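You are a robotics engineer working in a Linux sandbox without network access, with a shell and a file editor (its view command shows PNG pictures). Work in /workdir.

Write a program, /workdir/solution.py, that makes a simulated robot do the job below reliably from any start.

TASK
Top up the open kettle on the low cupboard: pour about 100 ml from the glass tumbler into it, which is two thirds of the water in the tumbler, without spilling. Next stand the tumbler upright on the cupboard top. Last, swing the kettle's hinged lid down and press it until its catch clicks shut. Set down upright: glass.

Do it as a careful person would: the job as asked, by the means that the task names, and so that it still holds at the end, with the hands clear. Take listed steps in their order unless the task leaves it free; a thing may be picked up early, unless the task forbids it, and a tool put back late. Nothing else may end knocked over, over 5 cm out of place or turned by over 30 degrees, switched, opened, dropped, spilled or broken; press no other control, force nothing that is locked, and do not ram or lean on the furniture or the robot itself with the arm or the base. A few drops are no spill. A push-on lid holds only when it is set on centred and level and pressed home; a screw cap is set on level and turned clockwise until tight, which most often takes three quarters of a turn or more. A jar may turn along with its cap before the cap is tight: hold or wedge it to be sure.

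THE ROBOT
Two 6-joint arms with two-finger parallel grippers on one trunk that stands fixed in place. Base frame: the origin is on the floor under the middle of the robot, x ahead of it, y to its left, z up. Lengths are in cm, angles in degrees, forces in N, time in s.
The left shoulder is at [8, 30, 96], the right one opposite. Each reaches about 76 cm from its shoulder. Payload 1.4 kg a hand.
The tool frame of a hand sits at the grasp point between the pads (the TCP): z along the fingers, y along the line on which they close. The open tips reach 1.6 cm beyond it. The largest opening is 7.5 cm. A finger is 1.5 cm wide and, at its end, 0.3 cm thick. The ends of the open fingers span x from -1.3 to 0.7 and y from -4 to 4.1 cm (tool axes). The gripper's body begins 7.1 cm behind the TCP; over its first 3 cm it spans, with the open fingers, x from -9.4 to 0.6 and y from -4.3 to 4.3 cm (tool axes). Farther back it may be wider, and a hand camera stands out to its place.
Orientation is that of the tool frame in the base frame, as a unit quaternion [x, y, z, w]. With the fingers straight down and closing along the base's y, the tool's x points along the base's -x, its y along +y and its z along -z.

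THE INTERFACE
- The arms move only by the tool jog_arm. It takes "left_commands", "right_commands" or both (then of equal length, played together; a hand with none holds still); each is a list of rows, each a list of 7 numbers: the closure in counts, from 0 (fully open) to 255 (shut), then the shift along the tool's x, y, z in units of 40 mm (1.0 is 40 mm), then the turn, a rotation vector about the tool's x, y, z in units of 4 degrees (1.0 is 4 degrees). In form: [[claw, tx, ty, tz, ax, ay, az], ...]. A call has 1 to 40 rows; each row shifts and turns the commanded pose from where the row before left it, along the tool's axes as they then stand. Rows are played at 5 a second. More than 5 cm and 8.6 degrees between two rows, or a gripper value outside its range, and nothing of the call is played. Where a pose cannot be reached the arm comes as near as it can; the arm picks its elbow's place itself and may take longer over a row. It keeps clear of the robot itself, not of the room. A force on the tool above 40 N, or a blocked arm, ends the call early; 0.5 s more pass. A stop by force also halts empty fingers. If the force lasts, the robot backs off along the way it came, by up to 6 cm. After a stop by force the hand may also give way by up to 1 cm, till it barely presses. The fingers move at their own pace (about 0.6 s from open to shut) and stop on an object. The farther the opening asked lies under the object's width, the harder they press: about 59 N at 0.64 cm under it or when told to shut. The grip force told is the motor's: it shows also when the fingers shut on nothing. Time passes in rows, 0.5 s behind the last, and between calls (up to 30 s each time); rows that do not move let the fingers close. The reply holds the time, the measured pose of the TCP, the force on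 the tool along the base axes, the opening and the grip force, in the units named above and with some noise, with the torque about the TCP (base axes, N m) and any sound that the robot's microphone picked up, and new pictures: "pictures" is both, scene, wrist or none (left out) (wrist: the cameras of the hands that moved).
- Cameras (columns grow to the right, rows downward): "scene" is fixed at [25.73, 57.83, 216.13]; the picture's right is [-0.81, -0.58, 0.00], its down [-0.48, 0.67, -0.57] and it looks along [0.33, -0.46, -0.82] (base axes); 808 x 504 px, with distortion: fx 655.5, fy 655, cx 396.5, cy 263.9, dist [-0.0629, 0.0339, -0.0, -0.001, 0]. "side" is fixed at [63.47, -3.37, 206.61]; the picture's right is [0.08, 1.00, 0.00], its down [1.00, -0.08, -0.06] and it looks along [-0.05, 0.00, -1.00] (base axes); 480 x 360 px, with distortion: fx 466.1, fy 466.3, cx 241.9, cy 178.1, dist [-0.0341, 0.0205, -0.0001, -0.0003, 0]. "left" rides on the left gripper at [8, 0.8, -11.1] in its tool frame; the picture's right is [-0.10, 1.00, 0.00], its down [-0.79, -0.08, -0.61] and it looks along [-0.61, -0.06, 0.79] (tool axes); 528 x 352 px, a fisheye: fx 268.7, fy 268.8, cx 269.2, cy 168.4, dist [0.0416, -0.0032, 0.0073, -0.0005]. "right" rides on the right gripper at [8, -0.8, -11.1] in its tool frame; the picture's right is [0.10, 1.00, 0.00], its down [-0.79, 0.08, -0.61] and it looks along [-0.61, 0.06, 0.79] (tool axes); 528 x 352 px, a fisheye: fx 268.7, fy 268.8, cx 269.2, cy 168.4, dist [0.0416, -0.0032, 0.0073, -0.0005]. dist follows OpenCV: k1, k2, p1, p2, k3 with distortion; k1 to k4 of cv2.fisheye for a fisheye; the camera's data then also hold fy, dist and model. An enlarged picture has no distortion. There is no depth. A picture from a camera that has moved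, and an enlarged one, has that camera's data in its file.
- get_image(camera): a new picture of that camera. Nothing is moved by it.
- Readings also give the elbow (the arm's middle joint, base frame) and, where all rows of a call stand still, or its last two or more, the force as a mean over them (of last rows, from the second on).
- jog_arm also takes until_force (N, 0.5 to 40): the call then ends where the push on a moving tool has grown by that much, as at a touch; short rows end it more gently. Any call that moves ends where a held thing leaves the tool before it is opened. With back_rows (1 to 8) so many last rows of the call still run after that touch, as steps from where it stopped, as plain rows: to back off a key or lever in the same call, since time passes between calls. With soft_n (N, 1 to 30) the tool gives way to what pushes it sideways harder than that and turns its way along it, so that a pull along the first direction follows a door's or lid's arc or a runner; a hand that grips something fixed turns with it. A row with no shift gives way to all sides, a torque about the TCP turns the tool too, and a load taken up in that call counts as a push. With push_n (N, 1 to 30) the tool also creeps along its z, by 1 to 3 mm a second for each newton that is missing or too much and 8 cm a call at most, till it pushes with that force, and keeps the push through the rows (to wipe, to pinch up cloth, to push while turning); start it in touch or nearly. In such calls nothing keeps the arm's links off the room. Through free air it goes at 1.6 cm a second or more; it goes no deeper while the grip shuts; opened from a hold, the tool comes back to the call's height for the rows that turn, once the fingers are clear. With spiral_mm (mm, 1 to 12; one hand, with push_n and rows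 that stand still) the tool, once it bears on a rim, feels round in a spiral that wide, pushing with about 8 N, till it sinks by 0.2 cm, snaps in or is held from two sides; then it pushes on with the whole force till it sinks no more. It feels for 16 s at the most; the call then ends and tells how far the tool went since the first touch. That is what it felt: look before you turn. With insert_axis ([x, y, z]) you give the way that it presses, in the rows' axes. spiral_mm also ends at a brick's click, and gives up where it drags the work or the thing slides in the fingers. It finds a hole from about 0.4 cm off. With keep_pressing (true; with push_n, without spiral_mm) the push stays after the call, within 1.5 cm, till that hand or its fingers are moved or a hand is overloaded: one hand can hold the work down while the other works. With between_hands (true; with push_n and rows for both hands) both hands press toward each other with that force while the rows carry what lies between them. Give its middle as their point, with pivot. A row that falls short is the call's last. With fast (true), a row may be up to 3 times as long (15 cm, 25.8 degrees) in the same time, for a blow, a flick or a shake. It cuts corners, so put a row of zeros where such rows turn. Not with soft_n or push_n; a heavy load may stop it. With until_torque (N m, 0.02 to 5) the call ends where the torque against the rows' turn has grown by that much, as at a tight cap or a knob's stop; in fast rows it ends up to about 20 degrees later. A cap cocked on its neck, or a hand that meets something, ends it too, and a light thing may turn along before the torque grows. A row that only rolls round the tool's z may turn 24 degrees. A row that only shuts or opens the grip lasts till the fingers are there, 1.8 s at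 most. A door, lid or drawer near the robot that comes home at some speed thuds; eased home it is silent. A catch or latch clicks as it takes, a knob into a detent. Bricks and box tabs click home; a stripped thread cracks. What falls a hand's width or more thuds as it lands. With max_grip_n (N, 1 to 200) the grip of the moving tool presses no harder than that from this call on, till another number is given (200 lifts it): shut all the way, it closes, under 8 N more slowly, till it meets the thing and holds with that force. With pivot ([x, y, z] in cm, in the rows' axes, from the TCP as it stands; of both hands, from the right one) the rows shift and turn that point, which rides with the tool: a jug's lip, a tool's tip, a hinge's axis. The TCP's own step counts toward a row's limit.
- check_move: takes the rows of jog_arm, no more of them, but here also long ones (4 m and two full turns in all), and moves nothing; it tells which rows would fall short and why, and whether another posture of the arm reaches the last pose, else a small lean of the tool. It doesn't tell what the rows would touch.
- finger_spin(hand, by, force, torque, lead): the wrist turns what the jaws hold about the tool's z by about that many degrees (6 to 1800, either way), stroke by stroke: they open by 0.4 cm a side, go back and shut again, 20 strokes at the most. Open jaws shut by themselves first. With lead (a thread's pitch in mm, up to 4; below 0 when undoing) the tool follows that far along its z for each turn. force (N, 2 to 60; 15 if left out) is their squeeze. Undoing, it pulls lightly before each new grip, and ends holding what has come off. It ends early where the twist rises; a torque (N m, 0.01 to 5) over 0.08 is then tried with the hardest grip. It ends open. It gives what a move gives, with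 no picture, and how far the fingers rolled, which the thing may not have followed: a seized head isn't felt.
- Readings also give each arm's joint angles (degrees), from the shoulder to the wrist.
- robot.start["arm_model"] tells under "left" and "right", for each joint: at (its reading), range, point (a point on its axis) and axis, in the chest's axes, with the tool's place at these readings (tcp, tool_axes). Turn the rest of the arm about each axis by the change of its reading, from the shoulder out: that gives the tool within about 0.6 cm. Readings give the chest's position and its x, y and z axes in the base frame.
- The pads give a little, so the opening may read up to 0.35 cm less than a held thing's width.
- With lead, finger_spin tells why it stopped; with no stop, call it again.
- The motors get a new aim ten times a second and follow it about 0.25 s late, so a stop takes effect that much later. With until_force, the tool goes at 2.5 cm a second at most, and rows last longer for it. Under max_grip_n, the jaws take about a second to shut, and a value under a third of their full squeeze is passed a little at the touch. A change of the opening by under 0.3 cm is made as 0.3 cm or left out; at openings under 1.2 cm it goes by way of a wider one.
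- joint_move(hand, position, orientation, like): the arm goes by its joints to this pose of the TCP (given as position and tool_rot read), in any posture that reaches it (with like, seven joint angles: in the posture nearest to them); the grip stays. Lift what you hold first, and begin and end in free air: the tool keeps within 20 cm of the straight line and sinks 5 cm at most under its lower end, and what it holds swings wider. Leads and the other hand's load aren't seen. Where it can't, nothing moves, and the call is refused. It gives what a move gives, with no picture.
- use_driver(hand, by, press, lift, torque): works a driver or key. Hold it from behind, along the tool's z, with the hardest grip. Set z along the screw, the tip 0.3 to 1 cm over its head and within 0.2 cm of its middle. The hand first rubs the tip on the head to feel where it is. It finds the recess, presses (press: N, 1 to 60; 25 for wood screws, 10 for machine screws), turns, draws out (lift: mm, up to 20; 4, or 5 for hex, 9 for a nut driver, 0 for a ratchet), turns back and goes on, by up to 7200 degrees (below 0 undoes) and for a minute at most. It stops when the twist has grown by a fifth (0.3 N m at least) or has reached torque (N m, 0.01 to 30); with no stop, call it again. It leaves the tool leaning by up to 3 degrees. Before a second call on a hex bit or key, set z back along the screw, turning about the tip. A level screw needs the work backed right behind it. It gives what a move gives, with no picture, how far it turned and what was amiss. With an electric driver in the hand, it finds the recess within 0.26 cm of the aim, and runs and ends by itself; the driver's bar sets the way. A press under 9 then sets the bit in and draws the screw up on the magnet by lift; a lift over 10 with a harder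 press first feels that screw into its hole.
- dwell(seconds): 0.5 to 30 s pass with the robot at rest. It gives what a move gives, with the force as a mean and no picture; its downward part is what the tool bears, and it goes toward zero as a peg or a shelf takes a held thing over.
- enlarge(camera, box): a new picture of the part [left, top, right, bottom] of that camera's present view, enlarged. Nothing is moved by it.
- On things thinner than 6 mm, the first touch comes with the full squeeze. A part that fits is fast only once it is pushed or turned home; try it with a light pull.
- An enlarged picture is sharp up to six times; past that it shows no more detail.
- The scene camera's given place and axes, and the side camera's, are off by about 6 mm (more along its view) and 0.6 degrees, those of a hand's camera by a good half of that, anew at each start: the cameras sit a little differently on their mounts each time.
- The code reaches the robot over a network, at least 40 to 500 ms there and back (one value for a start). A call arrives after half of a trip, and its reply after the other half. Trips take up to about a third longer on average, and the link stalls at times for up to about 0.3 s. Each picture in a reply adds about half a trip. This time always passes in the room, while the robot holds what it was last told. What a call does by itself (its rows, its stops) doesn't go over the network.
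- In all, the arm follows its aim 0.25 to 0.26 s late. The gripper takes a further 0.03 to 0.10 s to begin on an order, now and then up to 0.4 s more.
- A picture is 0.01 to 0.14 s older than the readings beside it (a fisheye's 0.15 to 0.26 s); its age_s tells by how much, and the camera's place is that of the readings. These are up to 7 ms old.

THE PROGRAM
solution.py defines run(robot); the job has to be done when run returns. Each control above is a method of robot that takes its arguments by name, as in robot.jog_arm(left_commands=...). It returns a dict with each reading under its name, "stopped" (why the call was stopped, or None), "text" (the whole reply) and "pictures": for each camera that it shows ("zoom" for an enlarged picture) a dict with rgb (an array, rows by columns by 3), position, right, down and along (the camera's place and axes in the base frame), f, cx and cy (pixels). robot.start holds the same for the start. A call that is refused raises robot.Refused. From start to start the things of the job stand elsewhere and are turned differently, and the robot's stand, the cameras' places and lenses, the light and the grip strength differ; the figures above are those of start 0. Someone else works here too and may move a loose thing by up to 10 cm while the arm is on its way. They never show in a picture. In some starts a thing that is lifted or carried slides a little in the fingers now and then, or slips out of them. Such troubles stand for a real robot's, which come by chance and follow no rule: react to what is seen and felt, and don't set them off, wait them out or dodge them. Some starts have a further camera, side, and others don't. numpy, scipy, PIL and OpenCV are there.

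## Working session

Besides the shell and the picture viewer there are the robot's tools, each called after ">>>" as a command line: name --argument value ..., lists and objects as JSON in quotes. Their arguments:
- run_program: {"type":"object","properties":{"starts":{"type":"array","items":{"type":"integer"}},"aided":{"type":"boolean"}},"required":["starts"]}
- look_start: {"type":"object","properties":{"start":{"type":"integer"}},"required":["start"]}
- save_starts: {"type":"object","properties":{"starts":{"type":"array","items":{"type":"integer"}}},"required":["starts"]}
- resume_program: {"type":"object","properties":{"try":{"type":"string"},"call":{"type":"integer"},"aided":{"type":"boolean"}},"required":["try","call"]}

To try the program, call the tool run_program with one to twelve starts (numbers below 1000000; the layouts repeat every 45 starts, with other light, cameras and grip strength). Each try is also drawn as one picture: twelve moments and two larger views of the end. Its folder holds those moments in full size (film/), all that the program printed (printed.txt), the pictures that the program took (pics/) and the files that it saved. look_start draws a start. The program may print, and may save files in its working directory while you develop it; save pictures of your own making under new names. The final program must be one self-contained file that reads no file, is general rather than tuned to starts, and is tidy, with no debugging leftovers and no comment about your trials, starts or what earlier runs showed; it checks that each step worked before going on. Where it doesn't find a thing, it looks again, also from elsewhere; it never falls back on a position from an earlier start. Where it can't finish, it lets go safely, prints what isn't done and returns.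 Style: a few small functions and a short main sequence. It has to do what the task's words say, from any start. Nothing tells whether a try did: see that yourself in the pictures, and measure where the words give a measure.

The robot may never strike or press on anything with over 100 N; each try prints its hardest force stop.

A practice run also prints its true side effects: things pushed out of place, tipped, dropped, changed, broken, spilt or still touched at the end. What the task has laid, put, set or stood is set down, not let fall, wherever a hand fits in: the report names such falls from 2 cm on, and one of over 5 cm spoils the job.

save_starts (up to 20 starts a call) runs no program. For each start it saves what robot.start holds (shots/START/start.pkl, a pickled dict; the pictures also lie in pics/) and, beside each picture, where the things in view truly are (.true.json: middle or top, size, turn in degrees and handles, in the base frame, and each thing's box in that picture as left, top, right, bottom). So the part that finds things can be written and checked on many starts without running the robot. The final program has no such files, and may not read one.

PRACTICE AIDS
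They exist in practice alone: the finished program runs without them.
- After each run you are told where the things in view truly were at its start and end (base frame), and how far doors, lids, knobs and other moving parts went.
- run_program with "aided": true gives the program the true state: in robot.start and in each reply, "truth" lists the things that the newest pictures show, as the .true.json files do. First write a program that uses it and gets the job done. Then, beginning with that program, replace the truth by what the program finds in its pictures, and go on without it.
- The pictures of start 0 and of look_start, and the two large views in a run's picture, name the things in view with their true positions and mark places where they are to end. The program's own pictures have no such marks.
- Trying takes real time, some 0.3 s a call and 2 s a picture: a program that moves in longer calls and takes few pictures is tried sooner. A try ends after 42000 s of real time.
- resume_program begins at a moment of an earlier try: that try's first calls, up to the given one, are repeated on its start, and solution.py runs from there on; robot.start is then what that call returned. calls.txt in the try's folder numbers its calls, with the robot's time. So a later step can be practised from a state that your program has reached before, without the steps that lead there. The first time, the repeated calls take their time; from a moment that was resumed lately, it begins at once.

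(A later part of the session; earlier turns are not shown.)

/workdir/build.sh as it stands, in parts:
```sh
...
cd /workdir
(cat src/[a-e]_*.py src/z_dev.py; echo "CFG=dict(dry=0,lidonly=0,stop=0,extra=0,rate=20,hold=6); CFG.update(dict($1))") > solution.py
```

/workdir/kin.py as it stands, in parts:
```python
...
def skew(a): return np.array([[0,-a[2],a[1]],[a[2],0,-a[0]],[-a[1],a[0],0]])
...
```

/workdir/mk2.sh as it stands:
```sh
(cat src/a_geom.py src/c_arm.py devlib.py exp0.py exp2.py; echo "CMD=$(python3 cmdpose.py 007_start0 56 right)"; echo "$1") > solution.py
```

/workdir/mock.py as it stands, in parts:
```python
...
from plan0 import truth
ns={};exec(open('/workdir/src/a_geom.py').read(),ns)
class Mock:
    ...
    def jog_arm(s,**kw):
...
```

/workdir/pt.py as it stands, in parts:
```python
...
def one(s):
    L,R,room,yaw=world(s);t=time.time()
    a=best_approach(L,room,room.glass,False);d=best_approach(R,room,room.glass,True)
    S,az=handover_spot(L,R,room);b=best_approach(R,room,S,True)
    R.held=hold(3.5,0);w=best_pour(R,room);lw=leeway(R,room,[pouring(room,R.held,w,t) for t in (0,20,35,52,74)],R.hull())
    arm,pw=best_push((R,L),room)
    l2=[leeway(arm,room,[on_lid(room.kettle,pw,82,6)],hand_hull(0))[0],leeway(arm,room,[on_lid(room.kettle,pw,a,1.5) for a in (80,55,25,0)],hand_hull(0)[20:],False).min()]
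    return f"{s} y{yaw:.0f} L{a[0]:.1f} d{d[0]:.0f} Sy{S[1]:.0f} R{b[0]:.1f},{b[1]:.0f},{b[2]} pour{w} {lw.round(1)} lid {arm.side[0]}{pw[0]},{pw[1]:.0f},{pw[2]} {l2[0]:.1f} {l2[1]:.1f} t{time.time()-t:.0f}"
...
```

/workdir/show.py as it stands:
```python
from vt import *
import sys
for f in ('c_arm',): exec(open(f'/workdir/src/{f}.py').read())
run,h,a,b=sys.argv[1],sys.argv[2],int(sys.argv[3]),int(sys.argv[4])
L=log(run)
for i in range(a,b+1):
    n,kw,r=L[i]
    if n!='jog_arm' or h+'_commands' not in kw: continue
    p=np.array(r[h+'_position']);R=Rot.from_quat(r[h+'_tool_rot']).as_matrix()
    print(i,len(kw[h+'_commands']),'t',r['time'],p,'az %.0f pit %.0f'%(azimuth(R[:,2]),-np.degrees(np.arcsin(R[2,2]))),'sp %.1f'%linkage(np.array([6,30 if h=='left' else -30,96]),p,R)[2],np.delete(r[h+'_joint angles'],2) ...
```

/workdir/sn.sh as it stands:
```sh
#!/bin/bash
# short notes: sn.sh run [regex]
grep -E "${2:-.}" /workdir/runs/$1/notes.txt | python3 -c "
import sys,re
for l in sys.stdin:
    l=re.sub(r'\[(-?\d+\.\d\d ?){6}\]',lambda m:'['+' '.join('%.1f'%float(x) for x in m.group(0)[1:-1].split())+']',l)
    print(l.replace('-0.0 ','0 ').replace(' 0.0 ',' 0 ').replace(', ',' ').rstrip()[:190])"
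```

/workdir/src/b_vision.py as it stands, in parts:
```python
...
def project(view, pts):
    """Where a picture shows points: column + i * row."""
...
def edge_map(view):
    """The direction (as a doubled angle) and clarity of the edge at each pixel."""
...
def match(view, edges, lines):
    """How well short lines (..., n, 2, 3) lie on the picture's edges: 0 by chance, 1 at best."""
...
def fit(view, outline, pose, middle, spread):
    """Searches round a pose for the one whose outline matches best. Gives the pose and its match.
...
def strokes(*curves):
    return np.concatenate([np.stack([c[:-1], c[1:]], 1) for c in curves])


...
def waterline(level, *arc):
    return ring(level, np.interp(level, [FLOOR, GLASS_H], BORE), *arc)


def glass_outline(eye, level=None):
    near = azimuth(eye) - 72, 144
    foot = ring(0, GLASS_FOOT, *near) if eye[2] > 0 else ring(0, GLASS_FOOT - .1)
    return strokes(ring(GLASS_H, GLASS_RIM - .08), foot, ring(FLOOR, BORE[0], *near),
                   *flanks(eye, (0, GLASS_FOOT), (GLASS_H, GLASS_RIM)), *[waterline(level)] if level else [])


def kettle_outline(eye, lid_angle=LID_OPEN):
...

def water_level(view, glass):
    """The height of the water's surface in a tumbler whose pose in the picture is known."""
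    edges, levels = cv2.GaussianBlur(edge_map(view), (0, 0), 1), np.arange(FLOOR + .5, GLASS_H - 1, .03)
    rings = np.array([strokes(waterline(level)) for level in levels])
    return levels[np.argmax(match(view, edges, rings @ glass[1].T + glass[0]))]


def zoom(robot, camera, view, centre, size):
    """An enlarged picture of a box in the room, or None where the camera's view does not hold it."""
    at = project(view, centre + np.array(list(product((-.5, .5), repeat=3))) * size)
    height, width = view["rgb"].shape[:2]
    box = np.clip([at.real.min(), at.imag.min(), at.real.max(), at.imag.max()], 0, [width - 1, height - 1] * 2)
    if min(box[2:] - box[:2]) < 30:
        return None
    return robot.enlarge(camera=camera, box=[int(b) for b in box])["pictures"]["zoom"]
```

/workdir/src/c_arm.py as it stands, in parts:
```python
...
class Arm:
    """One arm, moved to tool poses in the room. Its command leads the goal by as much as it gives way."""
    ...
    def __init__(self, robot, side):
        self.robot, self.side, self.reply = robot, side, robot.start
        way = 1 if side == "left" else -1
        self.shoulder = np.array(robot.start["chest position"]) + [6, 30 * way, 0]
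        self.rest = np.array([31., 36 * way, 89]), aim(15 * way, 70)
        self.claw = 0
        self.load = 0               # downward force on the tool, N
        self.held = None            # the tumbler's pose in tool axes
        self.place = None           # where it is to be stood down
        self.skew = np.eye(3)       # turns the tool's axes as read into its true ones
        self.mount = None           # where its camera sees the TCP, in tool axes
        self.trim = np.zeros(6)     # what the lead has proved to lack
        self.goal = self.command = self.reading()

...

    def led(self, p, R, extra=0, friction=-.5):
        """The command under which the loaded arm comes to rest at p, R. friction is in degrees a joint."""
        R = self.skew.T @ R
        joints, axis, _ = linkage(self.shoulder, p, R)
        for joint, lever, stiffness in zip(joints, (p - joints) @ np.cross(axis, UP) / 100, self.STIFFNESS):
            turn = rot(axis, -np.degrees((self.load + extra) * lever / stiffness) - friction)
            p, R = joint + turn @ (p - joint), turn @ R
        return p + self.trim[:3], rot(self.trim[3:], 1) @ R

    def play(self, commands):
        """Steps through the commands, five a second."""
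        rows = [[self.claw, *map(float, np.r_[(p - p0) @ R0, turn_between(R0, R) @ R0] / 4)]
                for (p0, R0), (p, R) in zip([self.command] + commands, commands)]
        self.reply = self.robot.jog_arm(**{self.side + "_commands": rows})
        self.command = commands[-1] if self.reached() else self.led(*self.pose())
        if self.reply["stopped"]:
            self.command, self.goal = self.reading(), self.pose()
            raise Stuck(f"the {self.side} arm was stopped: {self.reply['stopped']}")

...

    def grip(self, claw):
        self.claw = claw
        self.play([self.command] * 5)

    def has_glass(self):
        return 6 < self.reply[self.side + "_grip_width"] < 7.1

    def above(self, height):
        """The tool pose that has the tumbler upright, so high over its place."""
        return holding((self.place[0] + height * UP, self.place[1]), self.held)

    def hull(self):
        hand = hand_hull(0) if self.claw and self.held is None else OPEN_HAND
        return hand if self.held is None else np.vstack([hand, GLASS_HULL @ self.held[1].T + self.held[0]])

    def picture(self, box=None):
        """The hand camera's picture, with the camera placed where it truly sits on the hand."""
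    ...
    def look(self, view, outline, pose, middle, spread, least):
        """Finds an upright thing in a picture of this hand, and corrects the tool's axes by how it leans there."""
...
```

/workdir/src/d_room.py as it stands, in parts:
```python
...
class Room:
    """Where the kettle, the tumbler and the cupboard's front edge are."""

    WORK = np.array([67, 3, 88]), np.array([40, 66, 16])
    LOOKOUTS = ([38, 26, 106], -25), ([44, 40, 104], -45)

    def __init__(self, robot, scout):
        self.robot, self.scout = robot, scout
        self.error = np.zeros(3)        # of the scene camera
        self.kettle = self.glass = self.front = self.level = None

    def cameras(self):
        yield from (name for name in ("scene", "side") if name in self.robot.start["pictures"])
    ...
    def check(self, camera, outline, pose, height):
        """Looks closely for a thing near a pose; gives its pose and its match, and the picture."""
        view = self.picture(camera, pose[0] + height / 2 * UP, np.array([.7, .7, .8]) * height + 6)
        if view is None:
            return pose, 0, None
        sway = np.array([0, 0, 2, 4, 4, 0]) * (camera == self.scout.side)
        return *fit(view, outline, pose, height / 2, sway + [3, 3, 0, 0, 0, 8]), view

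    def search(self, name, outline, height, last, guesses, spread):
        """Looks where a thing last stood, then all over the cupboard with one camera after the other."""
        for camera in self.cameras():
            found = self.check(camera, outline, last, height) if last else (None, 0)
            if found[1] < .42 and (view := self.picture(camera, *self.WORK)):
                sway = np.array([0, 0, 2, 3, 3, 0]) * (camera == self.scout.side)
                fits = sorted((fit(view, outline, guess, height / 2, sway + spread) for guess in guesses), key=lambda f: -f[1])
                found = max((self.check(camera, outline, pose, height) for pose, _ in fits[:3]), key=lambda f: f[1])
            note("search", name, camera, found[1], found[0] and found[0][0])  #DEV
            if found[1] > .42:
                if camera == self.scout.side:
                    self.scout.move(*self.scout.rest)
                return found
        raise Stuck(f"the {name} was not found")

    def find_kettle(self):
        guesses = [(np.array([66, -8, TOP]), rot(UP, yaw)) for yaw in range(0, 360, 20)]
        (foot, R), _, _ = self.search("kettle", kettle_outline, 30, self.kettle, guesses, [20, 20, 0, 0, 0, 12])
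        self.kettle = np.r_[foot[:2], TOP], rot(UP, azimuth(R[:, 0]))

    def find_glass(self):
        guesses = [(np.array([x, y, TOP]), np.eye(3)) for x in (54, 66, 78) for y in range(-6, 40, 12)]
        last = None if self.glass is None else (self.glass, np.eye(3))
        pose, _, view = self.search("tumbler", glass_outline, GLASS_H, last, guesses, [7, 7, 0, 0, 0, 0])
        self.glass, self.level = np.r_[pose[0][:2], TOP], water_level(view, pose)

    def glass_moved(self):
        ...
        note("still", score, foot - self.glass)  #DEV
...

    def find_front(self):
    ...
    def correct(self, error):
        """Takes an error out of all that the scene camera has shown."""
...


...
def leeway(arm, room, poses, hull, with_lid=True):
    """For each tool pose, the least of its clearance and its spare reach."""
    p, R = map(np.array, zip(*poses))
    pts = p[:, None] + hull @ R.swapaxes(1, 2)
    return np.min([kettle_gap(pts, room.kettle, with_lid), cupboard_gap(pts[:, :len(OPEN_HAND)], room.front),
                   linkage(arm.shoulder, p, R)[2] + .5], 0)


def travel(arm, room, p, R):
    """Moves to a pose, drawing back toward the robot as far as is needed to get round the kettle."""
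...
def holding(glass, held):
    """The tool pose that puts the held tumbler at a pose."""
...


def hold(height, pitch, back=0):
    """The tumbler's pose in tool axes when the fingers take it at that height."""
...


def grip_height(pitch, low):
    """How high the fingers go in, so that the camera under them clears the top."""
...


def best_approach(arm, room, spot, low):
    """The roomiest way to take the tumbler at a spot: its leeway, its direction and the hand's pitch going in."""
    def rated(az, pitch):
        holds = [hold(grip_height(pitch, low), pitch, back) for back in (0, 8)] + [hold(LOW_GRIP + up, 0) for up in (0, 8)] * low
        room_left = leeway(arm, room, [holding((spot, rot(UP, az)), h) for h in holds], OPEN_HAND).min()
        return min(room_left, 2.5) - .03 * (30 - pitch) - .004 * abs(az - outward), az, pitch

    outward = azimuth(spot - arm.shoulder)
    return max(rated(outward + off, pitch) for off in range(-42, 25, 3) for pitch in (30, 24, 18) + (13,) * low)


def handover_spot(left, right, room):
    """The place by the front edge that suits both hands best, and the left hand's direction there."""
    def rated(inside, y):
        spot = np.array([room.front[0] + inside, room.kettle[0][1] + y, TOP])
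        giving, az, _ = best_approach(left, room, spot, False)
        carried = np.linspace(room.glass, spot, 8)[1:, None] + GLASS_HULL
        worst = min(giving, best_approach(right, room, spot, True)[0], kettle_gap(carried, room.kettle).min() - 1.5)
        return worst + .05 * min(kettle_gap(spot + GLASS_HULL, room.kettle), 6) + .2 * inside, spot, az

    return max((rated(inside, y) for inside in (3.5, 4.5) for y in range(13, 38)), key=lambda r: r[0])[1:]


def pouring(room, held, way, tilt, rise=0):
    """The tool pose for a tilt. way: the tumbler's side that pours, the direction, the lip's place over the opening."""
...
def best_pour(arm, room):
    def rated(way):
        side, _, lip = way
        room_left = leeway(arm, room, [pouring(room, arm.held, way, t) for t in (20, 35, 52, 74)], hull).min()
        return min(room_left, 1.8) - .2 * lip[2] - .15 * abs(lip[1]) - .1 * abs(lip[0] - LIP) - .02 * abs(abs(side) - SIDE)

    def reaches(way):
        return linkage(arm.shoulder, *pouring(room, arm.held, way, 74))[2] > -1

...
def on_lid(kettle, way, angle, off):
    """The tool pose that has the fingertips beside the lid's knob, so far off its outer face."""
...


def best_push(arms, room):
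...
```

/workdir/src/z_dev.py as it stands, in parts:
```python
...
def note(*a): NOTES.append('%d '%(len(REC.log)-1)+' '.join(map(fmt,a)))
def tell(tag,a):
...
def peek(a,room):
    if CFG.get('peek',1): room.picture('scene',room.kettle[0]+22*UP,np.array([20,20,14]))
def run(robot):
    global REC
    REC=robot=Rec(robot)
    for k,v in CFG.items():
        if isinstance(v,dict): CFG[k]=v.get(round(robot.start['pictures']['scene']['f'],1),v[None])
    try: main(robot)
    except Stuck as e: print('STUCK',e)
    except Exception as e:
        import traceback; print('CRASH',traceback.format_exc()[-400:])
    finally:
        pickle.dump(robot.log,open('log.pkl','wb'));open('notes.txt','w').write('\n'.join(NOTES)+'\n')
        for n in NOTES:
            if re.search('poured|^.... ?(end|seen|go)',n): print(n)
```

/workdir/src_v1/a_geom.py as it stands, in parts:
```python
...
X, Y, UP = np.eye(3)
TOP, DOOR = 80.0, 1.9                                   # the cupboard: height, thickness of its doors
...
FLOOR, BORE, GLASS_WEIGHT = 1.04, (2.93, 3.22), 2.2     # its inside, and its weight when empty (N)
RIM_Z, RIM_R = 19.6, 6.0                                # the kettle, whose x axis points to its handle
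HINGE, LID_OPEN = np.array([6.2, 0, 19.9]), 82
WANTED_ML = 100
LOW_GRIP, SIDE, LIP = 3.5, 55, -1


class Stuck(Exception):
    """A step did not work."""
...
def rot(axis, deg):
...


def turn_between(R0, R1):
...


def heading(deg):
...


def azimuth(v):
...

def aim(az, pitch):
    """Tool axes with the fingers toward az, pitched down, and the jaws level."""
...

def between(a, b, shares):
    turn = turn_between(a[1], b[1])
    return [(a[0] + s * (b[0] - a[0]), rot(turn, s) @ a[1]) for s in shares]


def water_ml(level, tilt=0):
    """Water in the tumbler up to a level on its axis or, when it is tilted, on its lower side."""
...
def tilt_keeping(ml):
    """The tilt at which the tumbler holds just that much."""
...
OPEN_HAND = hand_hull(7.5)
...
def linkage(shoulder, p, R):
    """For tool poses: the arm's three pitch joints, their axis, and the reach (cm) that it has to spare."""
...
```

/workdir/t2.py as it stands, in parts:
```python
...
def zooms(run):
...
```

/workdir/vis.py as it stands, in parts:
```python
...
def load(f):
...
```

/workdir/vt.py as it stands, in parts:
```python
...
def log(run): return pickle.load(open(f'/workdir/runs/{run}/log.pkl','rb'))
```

View /workdir/pics/m.png

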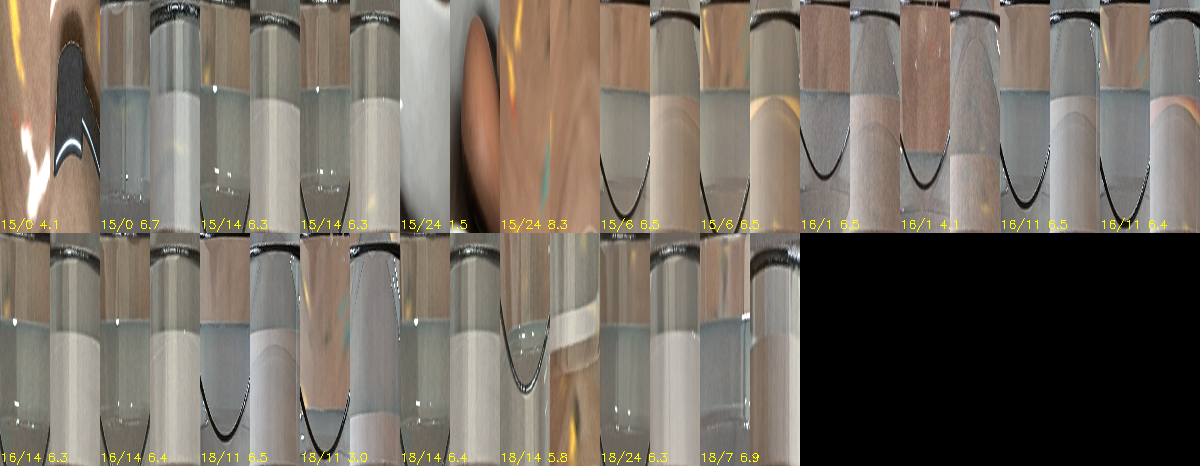

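```bash
cd /workdir && ./sn.sh 018_start11 "way|rdy|look right|go3|end7|seen|held|poured|room" | tail -16 | cut -c1-165; ./sn.sh 018_start14 "way|rdy|look right|go3|end7|seen|poured|room" | tail -10 | cut -c1-165; grep -A4 -E "^(90|91) " runs/018_start11/calls.txt | tr '\n' ';'; grep -A4 -E "^168 " runs/018_start14/calls.txt | tr '\n' ';'; python3 show.py 018_start14 right 150 173 | cut -c1-120
```

```text
66 held 0.35 [-0.33 0.11 -0.60] [0.00 -1.67 1.03]
68 way 60 70 [-2.50 0.00 4.50]
74 held 0.42 [0.20 -0.05 -0.16] [-0.02 1.39 -0.05]
78 rdy r t 146.60 miss [-0.1 0 -0.1 0.1 0.1 -0.1] trim [0.2 0.1 0 -0.6 -0.1 0.0] est [63.34 -23.38 109.18] 36.08 true [64.0 -23.5 107.8] 35 w 6.37
79 look right 0.39 [0.71 -0.10 1.02] [-2.43 0.65]
80 held 0.42 [-0.04 -0.04 0.07] [0.01 -0.23 -0.44]
82 rdy r t 149.60 miss [0.1 0.1 0.2 0.2 -0.3 -0.1] trim [0.2 0.1 0 -0.6 -0.1 0.0] est [63.68 -23.45 106.83] 36.31 true [64.3 -23.5 105.4] 35 w 6.37
83 look right 0.36 [-0.06 -0.15 -0.09] [-0.44 -0.65]
84 held 0.42 [0.07 0.05 0.01] [0.01 -0.48 -0.16]
86 go36.1 r t 153.50 miss [0 -0.1 -0.1 0.3 0.1 -0.3] trim [0.2 0.1 0 -0.6 -0.1 0.0] est [63.71 -23.50 106.93] 36.29 true [64.3 -23.4 105.6] 35 w 6.37
89 end77.0 r t 156.30 miss [0.0 -0.2 0.6 -0.9 -0.4 -0.6] trim [0.2 0.1 0 -0.6 -0.1 0.0] est [63.83 -22.89 105.42] 76.28 true [64.5 -23.1 104.2] 75 w 6.37
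90 seen tilt 0.29 76.55 hold 0.70
94 held 0.43 [0.02 0.06 -0.09] [-0.01 0.31 0.46]
98 held 0.32 [-0.28 -0.06 0.18] [0.01 -0.57 -0.05]
108 room [59.08 6.20 80.00] 3.04 55.16 2.45
108 poured 99.50 of 154.66 aim 101.55
145 way 60 70 [-2.50 0.00 4.50]
156 rdy r t 381.60 miss [0.1 0 0 0.1 -0.2 -0.1] trim [0.8 0.8 -1.0 -2.7 2.2 0.1] est [67.97 -13.20 109.02] 37.17 true [69.1 -13.5 107.0] 36 w 6.36
157 look right 0.40 [0.62 0.31 1.74] [0.58 1.44]
164 rdy r t 399.50 miss [0 -0.2 0 0 0.3 0.2] trim [0.8 0.9 -1.1 -2.6 2.1 -0.4] est [68.72 -12.60 108.04] 36.91 true [70.0 -12.9 105.9] 37 w 6.36
165 look right 0.39 [-0.14 -0.04 0.05] [-0.03 0.54]
168 go37.0 r t 406.10 miss [0.0 -0.1 0 0.2 -0.1 0.1] trim [0.8 0.9 -1.1 -2.6 2.1 -0.4] est [68.56 -12.74 108.10] 37.22 true [69.7 -13.0 106.2] 37 w 6.36
171 end77.6 r t 410.90 miss [-0.3 -0.2 0 -1.3 0.7 -0.3] trim [0.8 0.9 -1.1 -2.6 2.1 -0.4] est [69.05 -12.11 107.25] 76.12 true [69.8 -12.7 104.8] 76 w 6.33
172 seen tilt 0.31 76.44 hold 1.90
192 room [63.54 14.89 80.00] 2.41 37.61 1.77
192 poured 113.44 of 151.04 aim 100.35
90 159.0 s jog_arm;91 161.8 s jog_arm;92 161.9 s get_image;93 162.0 s enlarge;94 162.1 s enlarge;95 164.8 s jog_arm;168 406.6 s get_image;169 407.4 s enlarge;170 410.9 s jog_arm;171 411.5 s get_image;172 414.8 s jog_arm;150 11 t 369.6 [ 68.19 -14.18 107.88] az 10 pit -7 sp 9.5 [ 16  32  92 -41  96   0] Fz -0.5 w 6.36 57.2  
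153 16 t 375.6 [ 67.81 -14.27 107.5 ] az 7 pit 12 sp 6.8 [ 19  34  74  -5 102 -28] Fz -5.9 w 6.36 57.1  
154 10 t 378.7 [ 68.45 -14.12 107.88] az 7 pit 11 sp 6.6 [ 19  34  73  -7 102 -28] Fz -1.6 w 6.36 56.6  
155 10 t 381.6 [ 68.12 -14.19 107.43] az 7 pit 12 sp 6.6 [ 19  34  73  -5 102 -29] Fz -0.8 w 6.36 57.2  
159 8 t 387.0 [ 69.   -13.89 105.55] az 6 pit 14 sp 6.0 [ 20  38  70  -4 103 -30] Fz -4.3 w 6.36 57.0  
160 11 t 390.3 [ 68.84 -13.78 107.22] az 6 pit 12 sp 5.9 [ 20  37  70  -4 103 -30] Fz -6.0 w 6.36 57.0  
161 9 t 393.2 [ 68.89 -13.67 106.92] az 6 pit 12 sp 6.0 [ 20  37  70  -4 103 -30] Fz -1.9 w 6.36 56.5  
162 10 t 396.2 [ 68.88 -14.02 106.12] az 6 pit 13 sp 6.0 [ 20  37  70  -4 103 -30] Fz -5.9 w 6.36 57.3  
163 11 t 399.5 [ 68.91 -13.63 106.44] az 6 pit 13 sp 6.0 [ 20  37  70  -4 104 -30] Fz -2.9 w 6.36 57.0  
167 13 t 406.1 [ 68.7  -13.75 106.61] az 6 pit 13 sp 6.0 [ 20  37  71  -4 104 -30] Fz -4.4 w 6.36 56.8  
170 10 t 410.9 [ 68.95 -13.81 106.66] az -9 pit 26 sp 0.3 [ 25  57  28  35 120 -56] Fz -6.5 w 6.33 56.6  
172 10 t 414.8 [ 69.2  -13.32 105.67] az 9 pit 5 sp 8.3 [ 18  36  80 -21 100 -17] Fz -1.2 w 6.33 56.6  
173 9 t 417.9 [ 68.65 -13.57 108.48] az 10 pit -5 sp 10.2 [ 17  33  88 -36  97  -1] Fz 0.1 w 6.33 56.6  
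```

```bash
cd /workdir && cat > flow.py <<'E'
from vt import *
from scipy.optimize import least_squares
TT=np.arange(10,89.);VS=np.array([water_ml(GLASS_H,t) for t in TT])
def sim(V,start,end,hold,c,p,rate=20,back=28):
    t1=(end-start)/rate;th0=start
    for t in np.arange(0,t1+hold+2,.01):
        th=np.interp(t,[0,t1,t1+hold,t1+hold+2],[start,end,end,end-2*back])
        area=np.pi*3.07**2/np.cos(np.radians(min(th,66)))*(1 if th<66 else 1-(th-66)/60)
        h=max(V-np.interp(th,TT,VS),0)/area; V-=c*h**p*.01
    return V
D=[(155,35,66,2.1,84),(154.7,35,75,.7,55.2),(151,37,76,1.9,37.6)]
if __name__=='__main__':
  for p in (1.5,2):
    r=least_squares(lambda x:[sim(*d[:4],x[0],p)-d[4] for d in D],[50]);c=r.x[0];print(p,c,r.fun.round(1))
    for V in (140,155,170,75):
        print(V,[(e,h,round(sim(V,tilt_keeping(V)-12,e,h,c,p))) for e,h in((72,.6),(74,.6),(76,.6),(78,.6),(72,1.2),(74,1.2))])
  print([(k,round(tilt_keeping(k),1)) for k in(43,50,53,57,63)])
E
python3 flow.py
```

```text
1.5 95.6372553976711 [-1.9  0.6  1. ]
140 [(72, 0.6, 71), (74, 0.6, 62), (76, 0.6, 53), (78, 0.6, 45), (72, 1.2, 61), (74, 1.2, 52)]
155 [(72, 0.6, 71), (74, 0.6, 62), (76, 0.6, 54), (78, 0.6, 45), (72, 1.2, 61), (74, 1.2, 53)]
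170 [(72, 0.6, 72), (74, 0.6, 63), (76, 0.6, 54), (78, 0.6, 45), (72, 1.2, 62), (74, 1.2, 53)]
75 [(72, 0.6, 60), (74, 0.6, 54), (76, 0.6, 47), (78, 0.6, 41), (72, 1.2, 56), (74, 1.2, 48)]
2 141.2868731156322 [ 0.1 -1.5  2.4]
140 [(72, 0.6, 69), (74, 0.6, 60), (76, 0.6, 51), (78, 0.6, 43), (72, 1.2, 61), (74, 1.2, 52)]
155 [(72, 0.6, 69), (74, 0.6, 60), (76, 0.6, 51), (78, 0.6, 43), (72, 1.2, 61), (74, 1.2, 52)]
170 [(72, 0.6, 69), (74, 0.6, 60), (76, 0.6, 51), (78, 0.6, 43), (72, 1.2, 61), (74, 1.2, 52)]
75 [(72, 0.6, 62), (74, 0.6, 55), (76, 0.6, 48), (78, 0.6, 41), (72, 1.2, 58), (74, 1.2, 50)]
[(43, np.float64(72.5)), (50, np.float64(70.8)), (53, np.float64(70.0)), (57, np.float64(69.1)), (63, np.float64(67.8))]
```

```bash
cd /workdir; python3 - <<'E'
f='src/b_vision.py'
s=open(f).read()
a=s.index('def water_level(');b=s.index('def zoom(')
s=s[:a]+'''def water_level(view, glass):
    """The height of the water in a standing tumbler, from the far and the near side of its waterline."""
    edges, levels = cv2.GaussianBlur(edge_map(view), (0, 0), 1), np.arange(FLOOR + .5, GLASS_H - 1.5, .04)
    toward = azimuth(view["position"] - glass)
    far, near = (match(view, edges, glass + [strokes(waterline(level, toward + side, 96)) for level in levels]) for side in (132, -48))
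    pairs = (far[:, None] + near) * (abs(levels[:, None] - levels - .25) < .5)
    return levels[list(np.unravel_index(np.argmax(pairs), pairs.shape))].mean()


'''+s[b:]
open(f,'w').write(s)
E
cat > t4.py <<'E'
from t2 import *
def get(a):
    run,i,f,g=a;v=load(f)
    z=project(v,g+5*UP)
    if not(0<z.real<v['rgb'].shape[1] and 0<z.imag<v['rgb'].shape[0]) or abs(project(v,g+v['right'])-project(v,g))<20: return
    pose,s=fit(v,glass_outline,(g,np.eye(3)),5,[4,4,0,0,0,0])
    return (run,i,f,pose,s) if s>.5 else None
if __name__=='__main__':
    A=[]
    for run in sorted(os.listdir('runs')):
        if run[:3] not in('009','010','015','016','018'): continue
        L=log(run)
        for i,c,f,r in zooms(run):
            T=[t for t in r.get('truth') or [] if t['name']=='brush glass']
            if c=='scene' and T and abs(T[0]['centre'][2]-85)<.05: A.append((run,i,f,np.array(T[0]['centre'])-5*UP))
    C=[c for c in Pool(2).map(get,A) if c];pickle.dump(C,open('levels.pkl','wb'))
    from collections import defaultdict
    D=defaultdict(list)
    for run,i,f,pose,s in C: D[int(run[9:])].append('%.2f'%water_level(load(f),pose[0]))
    for k in sorted(D): print(k,*D[k])
E
time python3 t4.py
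```

```text
0 6.66 6.62 6.64 6.68 6.64
1 6.60 6.60 6.60 6.60 6.60 6.58 6.56 6.60 4.18
2 6.48
4 6.58 6.58
6 6.62 6.62 6.60 6.60 6.60 6.60 6.60 6.62
7 6.50 6.50 6.46 6.50 6.54 6.54 6.50 6.50 6.52 6.54
11 6.58 6.58 6.58 6.58 6.58 6.58 6.58 6.60 6.50 6.58 6.58 6.58 6.56 6.58 6.50 6.64 6.58 6.58 6.58 6.58 6.54 6.58 6.58 6.40 6.58 6.58 6.58 6.58 6.58 6.58 6.60 6.60 3.16
13 6.56 6.56
14 6.56 6.56 6.48 6.52 6.50 6.56 6.58 6.54 6.62 6.58 6.58 6.54 6.58 6.56 6.56 6.54 6.52 6.58 6.62 6.46 6.60 6.62 6.56 6.60 6.60 6.56 6.64 6.62 6.58 6.60 6.62 6.60 6.60 6.60 6.68 6.60 6.64 6.66 6.60 6.64 6.68 6.56 6.52 6.52 6.56 6.60 6.64 6.58 6.58 6.56 6.48 6.60 6.54 6.62 6.62 6.58 2.54
19 6.54 6.54
23 5.94
24 6.48 6.48 6.76 6.48 6.66 6.48 6.76 6.78
25 6.32 6.32
real	0m28.928s
user	0m45.988s
sys	0m1.888s
```

```bash
cd /workdir && python3 - <<'E'
def sub(f,a,b):
    s=open(f).read(); assert s.count(a)==1,(f,a,s.count(a)); open(f,'w').write(s.replace(a,b))
f='src/c_arm.py'
s=open(f).read()
a=s.index('    def led(');b=s.index('    def grip(')
s=s[:a]+'''    def led(self, p, R, extra=0, lift=-.3):
        """The command under which the arm rests at p, R with its load and an extra one. lift turns each joint up."""
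        R = self.skew.T @ R
        joints, axis, _ = linkage(self.shoulder, p, R)
        for joint, lever, stiffness in zip(joints, (p - joints) @ np.cross(axis, UP) / 100, self.STIFFNESS):
            turn = rot(axis, -np.degrees((self.load + extra) * lever / stiffness) - lift)
            p, R = joint + turn @ (p - joint), turn @ R
        return p + self.trim[:3], rot(self.trim[3:], 1) @ R

    def play(self, commands):
        """Steps through the commands, five a second."""
        rows = [[self.claw, *map(float, np.r_[(p - p0) @ R0, turn_between(R0, R) @ R0] / 4)]
                for (p0, R0), (p, R) in zip([self.command] + commands, commands)]
        self.reply = self.robot.jog_arm(**{self.side + "_commands": rows})
        self.command = commands[-1]
        self.heard += str(self.reply.get("heard", ""))
        if self.reply["stopped"] or "out of reach" in self.reply["text"]:
            why = self.reply["stopped"] or "out of reach"
            self.reply = self.robot.dwell(seconds=.5)
            self.load *= self.has_glass()
            self.goal, self.trim = self.pose(), np.zeros(6)
            self.command = self.led(*self.goal)
            raise Stuck(f"the {self.side} arm fell short ({why})")

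    def follow(self, poses):
        self.goal = poses[-1]
        self.play([self.led(*pose) for pose in poses])

    def move(self, p, R, speed=12, spin=25):
        """Eases along a straight line to p, R. A load is lifted a little too far and let down, so friction helps bear it."""
        self.goal = p, R
        end = self.led(p, R)
        over = self.led(p, R, lift=1) if self.load else end
        far, turn = np.linalg.norm(over[0] - self.command[0]), np.linalg.norm(turn_between(self.command[1], over[1]))
        rows = int(np.clip(2 + 5 * max(far / speed, turn / spin), 6 if self.load else 2, 34))
        self.play(between(self.command, over, eased(rows)) + between(over, end, eased(6 if self.load else 0)))

    def settle(self, within=.2):
        """Trims the lead until the arm reads its goal."""
        before = self.trim
        for _ in range(5):
            p, R = self.pose()
            miss = np.r_[self.goal[0] - p, turn_between(R, self.goal[1])]
            off = max(np.linalg.norm(miss[:3]), np.linalg.norm(miss[3:]) / 4)
            if off < within:
                return
            self.trim = self.trim + .8 * miss
            self.move(*self.goal, speed=4, spin=8)
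        if off > 1.2:
            self.trim = before
            raise Stuck(f"the {self.side} hand is held up")

'''+s[b:]
s=s.replace('''        self.claw = 0
''','''        self.claw, self.heard = 0, ""
''')
open(f,'w').write(s)
sub('src/a_geom.py','''def between(a, b, shares):''','''def eased(steps):
    return (1 - np.cos(np.linspace(0, np.pi, steps + 1)[1:])) / 2


def between(a, b, shares):''')
f='src/d_room.py'
sub(f,'linkage(arm.shoulder, p, R)[2] + .5], 0)','linkage(arm.shoulder, p, R)[2] - .5], 0)')
sub(f,'for t in (20, 35, 52, 74)], hull)','for t in (20, 35, 52, 76)], hull)')
sub(f,'*pouring(room, arm.held, way, 74))[2] > -1','*pouring(room, arm.held, way, 76))[2] > -1')
sub(f,'''            if found[1] > .42:
''','''            if found[1] > .42 and found[0][0][0] < self.FARTHEST:
''')
sub(f,'''    LOOKOUTS = ''','''    FARTHEST = 83
    LOOKOUTS = ''')
sub(f,'water_level(view, pose)','water_level(view, pose[0])')
sub(f,'''        self.kettle = self.glass = self.front = self.level = None
''','''        self.kettle = self.glass = self.front = self.level = None
        self.lid = LID_OPEN
''')
sub(f,'''    def find_kettle(self):
''','''    def kettle_outline(self, eye):
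        return kettle_outline(eye, self.lid)

    def find_kettle(self):
''')
sub(f,'self.search("kettle", kettle_outline, 30','self.search("kettle", self.kettle_outline, 30')
sub(f,'''    def find_glass(self):
''','''    def find_lid(self):
        """Tells whether the lid stands open or lies on the kettle."""
        def score(angle):
            return self.check("scene", lambda eye: kettle_outline(eye, angle), self.kettle, 30)[1]

        note("lid?", score(0), score(LID_OPEN))  #DEV
        self.lid = max((0, LID_OPEN), key=score)

    def find_glass(self):
''')
E
cat > src/e_steps.py <<'E'


# ---------------------------------------------------------------- handling the tumbler
def close_in(arm, room, low):
    """Looks at the tumbler from nearer and nearer until the fingers are lined up; gives its pose and the hand's pitch."""
    _, az, pitch = best_approach(arm, room, room.glass, low)
    glass, spread = room.glass, [4.5, 4.5, 3, 6, 6, 0]
    travel(arm, room, *holding((glass, rot(UP, az)), hold(13, pitch + 15, 16)))
    for back, in_view_from_above in ((8, True), (4, True), (4, False)):
        arm.settle()
        seen = arm.look(arm.picture(CLOSE_UP), lambda eye: glass_outline(eye, room.level), (glass, np.eye(3)), 5, spread, .18)
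        if seen is None or in_view_from_above and room.glass_moved():
            raise Stuck("the tumbler is no longer in front of the hand")
        glass, spread = seen[0], [1.8, 1.8, 1.5, 3, 3, 0]
        room.correct((room.glass - glass) * [1, 1, 0])
        if back == 8 or approach_leeway(arm, room, room.glass, low, az, pitch) < .5:
            _, az, pitch = best_approach(arm, room, room.glass, low)
        note("appr", az, pitch, approach_leeway(arm, room, room.glass, low, az, pitch))  #DEV
        arm.move(*holding((glass, rot(UP, az)), hold(grip_height(pitch, low), pitch, back)), speed=7)
    return (glass, rot(UP, az)), pitch


def pick_up(arm, room, low):
    """Takes the tumbler, low and level or from above, and lifts it a little."""
    place, pitch = close_in(arm, room, low)
    for held in [hold(grip_height(pitch, low), pitch)] + [hold(LOW_GRIP, 0, .2)] * low:
        arm.move(*holding(place, held), speed=4, spin=18)
        arm.settle()
    tell("at", arm)  #DEV
    arm.grip(255)
    if not arm.has_glass():
        raise Stuck("the fingers missed the tumbler")
    arm.held, arm.place, arm.load = held, place, GLASS_WEIGHT + water_ml(room.level) / 100
    arm.move(*arm.above(3), speed=6)
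    tell("lifted", arm)  #DEV
    look_at_held(arm)


def look_at_held(arm):
    """Checks that the tumbler is in the fingers, and finds how it sits there."""
    if not arm.has_glass():
        raise Stuck("the tumbler has slipped from the fingers")
    view, (p, R) = arm.picture(CLOSE_UP), arm.pose()
    glass, score = fit(view, glass_outline, (p + R @ arm.held[0], R @ arm.held[1]), 3, [1.2, 1.2, 1.5, 4, 10, 0])
    note("held", score, (glass[0] - p) @ R - arm.held[0], turn_between(arm.held[1], R.T @ glass[1]))  #DEV
    if score > .2:
        arm.held = (glass[0] - p) @ R, R.T @ glass[1]


def put_down(arm, room):
    """Stands the tumbler at the arm's place, lets go and draws the hand back."""
    travel(arm, room, *arm.above(3))
    look_at_held(arm)
    arm.move(*arm.above(1.5), speed=6)
    arm.settle(.3)
    tell("over", arm)  #DEV
    arm.load, arm.goal = 0, arm.above(0)
    arm.play(between(arm.command, arm.led(*arm.goal), eased(14)))
    tell("down", arm)  #DEV
    room.glass = np.r_[arm.place[0][:2], TOP]
    let_go(arm, room)


def let_go(arm, room):
    """Opens the hand, backs it straight off and brings it to rest."""
    arm.load, arm.held = 0, None
    arm.grip(0)
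    tell("open", arm)  #DEV
    p, R = arm.goal
    if np.linalg.norm(p - arm.rest[0]) > 10:
        arm.move(p - 8 * heading(azimuth(R[:, 2])) + UP, R, speed=6)
    travel(arm, room, *arm.rest)


def withdraw(arm, room, why):
    """After a mishap: brings the hand to rest, standing the tumbler down first if it holds it."""
    for _ in range(3):
        print("Drawing back, as", why)
        note("AGAIN", why)  #DEV
        try:
            return put_down(arm, room) if arm.held and arm.has_glass() else let_go(arm, room)
        except Stuck as again:
            why = again
    raise why


# ---------------------------------------------------------------- pouring
def line_up(arm, room, tilt):
    """Brings the tumbler to the kettle's opening, tilted but not yet pouring; gives the way to pour."""
    arm.move(*arm.above(8), speed=7)
    room.find_kettle()
    way = best_pour(arm, room)
    note("way", way[0], way[1], np.array(way[2]))  #DEV
    travel(arm, room, *pouring(room, arm.held, way, 0, 3))
    tell("by", arm)  #DEV
    for rise, spread in ((3, [2.5, 2.5, 2.5, 6, 6, 5]), (0, [1, 1, 1, 3, 3, 3])):
        look_at_held(arm)
        arm.move(*pouring(room, arm.held, way, tilt, rise), speed=5, spin=14)
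        arm.settle(.5)
        tell("rdy", arm)  #DEV
        seen = arm.look(arm.picture(), kettle_outline, room.kettle, RIM_Z, spread, .2)
        if seen is None:
            raise Stuck("the kettle is no longer under the tumbler")
        room.kettle = seen
    look_at_held(arm)
    arm.move(*pouring(room, arm.held, way, tilt), speed=3, spin=6)
    arm.settle(.3)
    return way


def pour(arm, room, keep):
    """Tips the tumbler briskly, so that the water leaves its lip cleanly, and rights it when just so much is left."""
    start, end = min(tilt_keeping(water_ml(room.level)) - 12, 36), tilt_keeping(keep) + OVER_TILT
    way = line_up(arm, room, start)
    tell("go%.1f" % start, arm); peek(arm, room)  #DEV
    note("end lee", leeway(arm, room, [pouring(room, arm.held, way, end)], arm.hull()), linkage(arm.shoulder, *pouring(room, arm.held, way, end))[2])  #DEV
    if CFG["dry"]: end = start + 4  #DEV
    tilts = np.r_[np.linspace(start, end, 11)[1:], [end] * 5, np.linspace(end, 20, 11)[1:]]
    try:
        arm.follow([pouring(room, arm.held, way, tilt) for tilt in tilts])
    finally:
        arm.load = GLASS_WEIGHT + keep / 100
        arm.move(*pouring(room, arm.held, way, 0, 2))
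    tell("up", arm); peek(arm, room)  #DEV
    look_at_held(arm)


def top_up(left, right, room):
    """Pours, after handing the tumbler over where need be, until it stands again with the right amount left."""
    room.find_glass()
    full = water_ml(room.level)
    keep, poured = np.clip(full - (WANTED_ML + full * 2 / 3) / 2, 35, 70), False
    for _ in range(9):
        room.find_kettle()
        room.find_glass()
        note("room", room.glass, room.level, water_ml(room.level), best_approach(right, room, room.glass, True)[0])  #DEV
        if poured: note("poured", full - water_ml(room.level), "of", full, "aim", full - keep)  #DEV
        if poured and CFG["dry"]: return  #DEV
        if poured and water_ml(room.level) < keep + 12:
            print(f"Poured about {full - water_ml(room.level):.0f} ml of {full:.0f} ml; the tumbler stands.")
            return
        handed_over = np.linalg.norm(handover_spot(left, right, room)[0] - room.glass) < 1.5
        arm = right if best_approach(right, room, room.glass, True)[0] > (-.5 if handed_over else 1.6) else left
        try:
            pick_up(arm, room, low=arm is right)
            if arm is right:
                pour(right, room, keep)
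                poured = True
            else:
                spot, az = handover_spot(left, right, room)
                left.place = np.r_[spot[:2], left.place[0][2]], rot(UP, az)
            put_down(arm, room)
        except Stuck as why:
            withdraw(arm, room, why)
    raise Stuck("the tumbler could not be emptied far enough")


# ---------------------------------------------------------------- the lid
def lay_fingers_on_lid(arm, room, az):
    """Looks at the kettle from close by, then swings the lid down with the shut fingers if it stands open."""
    travel(arm, room, room.kettle[0] + 26 * UP - 21 * heading(az), aim(az, 38))
    arm.settle()
    seen = arm.look(arm.picture(), room.kettle_outline, room.kettle, RIM_Z, [3, 3, 3, 6, 6, 6], .25)
    if seen is None:
        raise Stuck("the kettle is no longer in front of the hand")
    room.kettle = seen
    way = best_push([arm], room)[1]
    note("push", arm.side, np.array(way))  #DEV
    arm.grip(255)
    travel(arm, room, *on_lid(seen, way, room.lid, 6))
    arm.settle()
    tell("lid0", arm); peek(arm, room)  #DEV
    arm.move(*on_lid(seen, way, room.lid, 1.5), speed=5)
    arm.follow([on_lid(seen, way, angle, 1.5) for angle in np.linspace(room.lid, 0, 20)])
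    arm.goal, room.lid = on_lid(seen, way, 0, 1), 0
    tell("lid1", arm); peek(arm, room)  #DEV


def press_home(arm):
    """Presses down and lets up, harder each time, until the catch clicks; then lifts the fingers off."""
    for force in (10, 14, 18, 22, 27, 32):
        if "click" not in arm.heard:
            arm.play([arm.led(*arm.goal, -push) for push in np.interp(range(28), [-1, 13, 15, 27], [0, force, force, 0])])
            tell("press%d" % force, arm)  #DEV
    arm.move(arm.goal[0] + 6 * UP, arm.goal[1], speed=6)


def shut_lid(arms, room):
    for _ in range(4):
        room.find_kettle()
        arm, (_, az, _) = best_push(arms, room)
        arm.heard = ""
        try:
            lay_fingers_on_lid(arm, room, az)
            press_home(arm)
            travel(arm, room, *arm.rest)
        except Stuck as why:
            withdraw(arm, room, why)
        room.find_lid()
        peek(arm, room)  #DEV
        if "click" in arm.heard and room.lid == 0:
            print("The lid has clicked shut.")
            return
    raise Stuck("its catch did not click")


def run(robot):
    left, right = Arm(robot, "left"), Arm(robot, "right")
    room = Room(robot, left)
    left_to_do = "pouring, standing the tumbler down and shutting the lid"
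    try:
        for arm in (right, left):
            arm.move(*arm.rest)
        room.find_front()
        if CFG["lidonly"]: return shut_lid((right, left), room)  #DEV
        top_up(left, right, room)
        if CFG["stop"]: return  #DEV
        left_to_do = "shutting the lid"
        shut_lid((right, left), room)
    except Stuck as why:
        print(f"Not done: {left_to_do}, as {why}.")
E
python3 - <<'E'
def sub(f,a,b):
    s=open(f).read(); assert s.count(a)==1,(f,a,s.count(a)); open(f,'w').write(s.replace(a,b))
import os; os.chdir('/workdir')
f='src/d_room.py'
s=open(f).read()
a=s.index('def best_approach(');b=s.index('def handover_spot(')
s=s[:a]+'''def approach_leeway(arm, room, spot, low, az, pitch):
    holds = [hold(grip_height(pitch, low), pitch, back) for back in (0, 8)] + [hold(LOW_GRIP + up, 0) for up in (0, 8)] * low
    return leeway(arm, room, [holding((spot, rot(UP, az)), held) for held in holds], OPEN_HAND).min()


def best_approach(arm, room, spot, low):
    """The roomiest way to take the tumbler at a spot: its rating, its direction and the hand's pitch going in."""
    def rated(az, pitch):
        room_left = min(approach_leeway(arm, room, spot, low, az, pitch), 2.5)
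        return room_left - .03 * (30 - pitch) - .004 * abs(az - outward), az, pitch

    outward = azimuth(spot - arm.shoulder)
    return max(rated(outward + off, pitch) for off in range(-42, 25, 3) for pitch in (30, 24, 18) + (13,) * low)


'''+s[b:]
open(f,'w').write(s)
sub('src/a_geom.py','''LOW_GRIP, SIDE, LIP = 3.5, 55, -1
''','''OVER_TILT = 6                                           # past the tilt that would keep the rest, as water takes time to flow
LOW_GRIP = 3.5                                          # how high the pouring hand holds the tumbler
CLOSE_UP = [110, 20, 430, 340]                          # the part of a hand's picture that lies round its fingers
''')
sub(f,'.1 * abs(lip[0] - LIP) - .02 * abs(abs(side) - SIDE)','.1 * abs(lip[0] + 1) - .02 * abs(abs(side) - 55)')
sub('src/c_arm.py','''        self.reply = self.robot.jog_arm(**{self.side + "_commands": rows})
''','''        try:
            self.reply = self.robot.jog_arm(**{self.side + "_commands": rows})
        except self.robot.Refused as why:
            raise Stuck(f"a move was refused ({why})")
''')
f='src/z_dev.py'
sub(f,'def run(robot):','main=run\ndef run(robot):')
sub(f,"if re.search('poured|^.... ?(end|seen|go)',n)","if re.search('poured',n) and CFG['stop']")
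sub('pt.py','(0,20,35,52,74)','(0,20,35,52,76)')
E
python3 pt.py 0 1 6 7 8 14 16 19 20 24 26 28 31 32
```

```text
0 y90 L2.3 d-2 Sy10 R2.5,25,30 pour(45, 60, (-2.5, 0, 3.5)) [1.2 2.2 1.8 1.8 1.9] lid r1,14,25 1.8 1.6 t3
1 y83 L2.5 d-2 Sy11 R2.5,26,30 pour(60, 60, (-2.5, 0, 4.5)) [1.8 2.  2.3 2.2 2.4] lid r1,18,25 2.4 1.6 t3
6 y-183 L2.5 d0 Sy11 R2.4,26,30 pour(60, 130, (-1, 2, 4.5)) [0.7 1.3 1.8 1.1 1.1] lid r1,19,40 3.1 2.0 t3
7 y-94 L2.5 d-3 Sy15 R2.0,29,13 pour(-60, -60, (-2.5, -2, 3.5)) [1.3 2.1 1.7 1.7 1.9] lid r-1,24,30 3.2 1.6 t3
8 y88 L2.5 d-5 Sy12 R2.1,27,18 pour(60, 70, (-2.5, 0, 4.5)) [1.7 1.8 2.3 2.2 1.8] lid r1,19,10 2.1 1.2 t3
14 y90 L2.5 d-8 Sy13 R1.9,16,13 pour(75, 110, (-1, 0, 5.5)) [2.5 2.  2.1 2.1 2.1] lid l1,-28,10 3.3 1.2 t3
16 y90 L2.4 d-3 Sy11 R2.1,26,18 pour(60, 70, (-2.5, 2, 3.5)) [1.3 2.1 1.7 1.7 1.9] lid r1,17,10 1.8 1.2 t3
19 y-182 L2.3 d-6 Sy11 R2.5,26,30 pour(60, 120, (-2.5, 2, 4.5)) [2.1 1.7 1.4 1.3 1.3] lid r1,17,30 3.2 1.8 t3
20 y-267 L2.3 d-6 Sy6 R2.5,26,30 pour(60, 70, (-2.5, 0, 4.5)) [1.9 2.1 2.3 2.2 2.4] lid r1,14,15 2.7 1.4 t3
24 y85 L1.1 d-8 Sy17 R0.8,37,13 pour(60, 110, (-2.5, 0, 4.5)) [1.9 2.2 2.3 2.  1.9] lid l1,-28,20 3.3 1.5 t3
26 y90 L2.5 d-5 Sy8 R2.2,15,24 pour(60, 70, (-2.5, 2, 3.5)) [1.3 2.1 1.7 1.7 1.9] lid r1,17,10 1.8 1.2 t3
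28 y83 L2.2 d-4 Sy17 R2.1,26,18 pour(60, 60, (-2.5, 0, 4.5)) [1.8 2.  2.3 2.2 2.4] lid l1,-32,25 3.2 1.6 t3
31 y90 L2.3 d-6 Sy8 R2.2,15,24 pour(60, 70, (-2.5, 2, 3.5)) [1.3 2.1 1.7 1.7 1.9] lid r1,17,10 1.8 1.2 t3
32 y90 L2.3 d-5 Sy15 R2.2,22,24 pour(60, 70, (-2.5, 0, 4.5)) [1.7 1.9 2.3 2.2 2.4] lid l1,-30,20 3.3 1.5 t3
```

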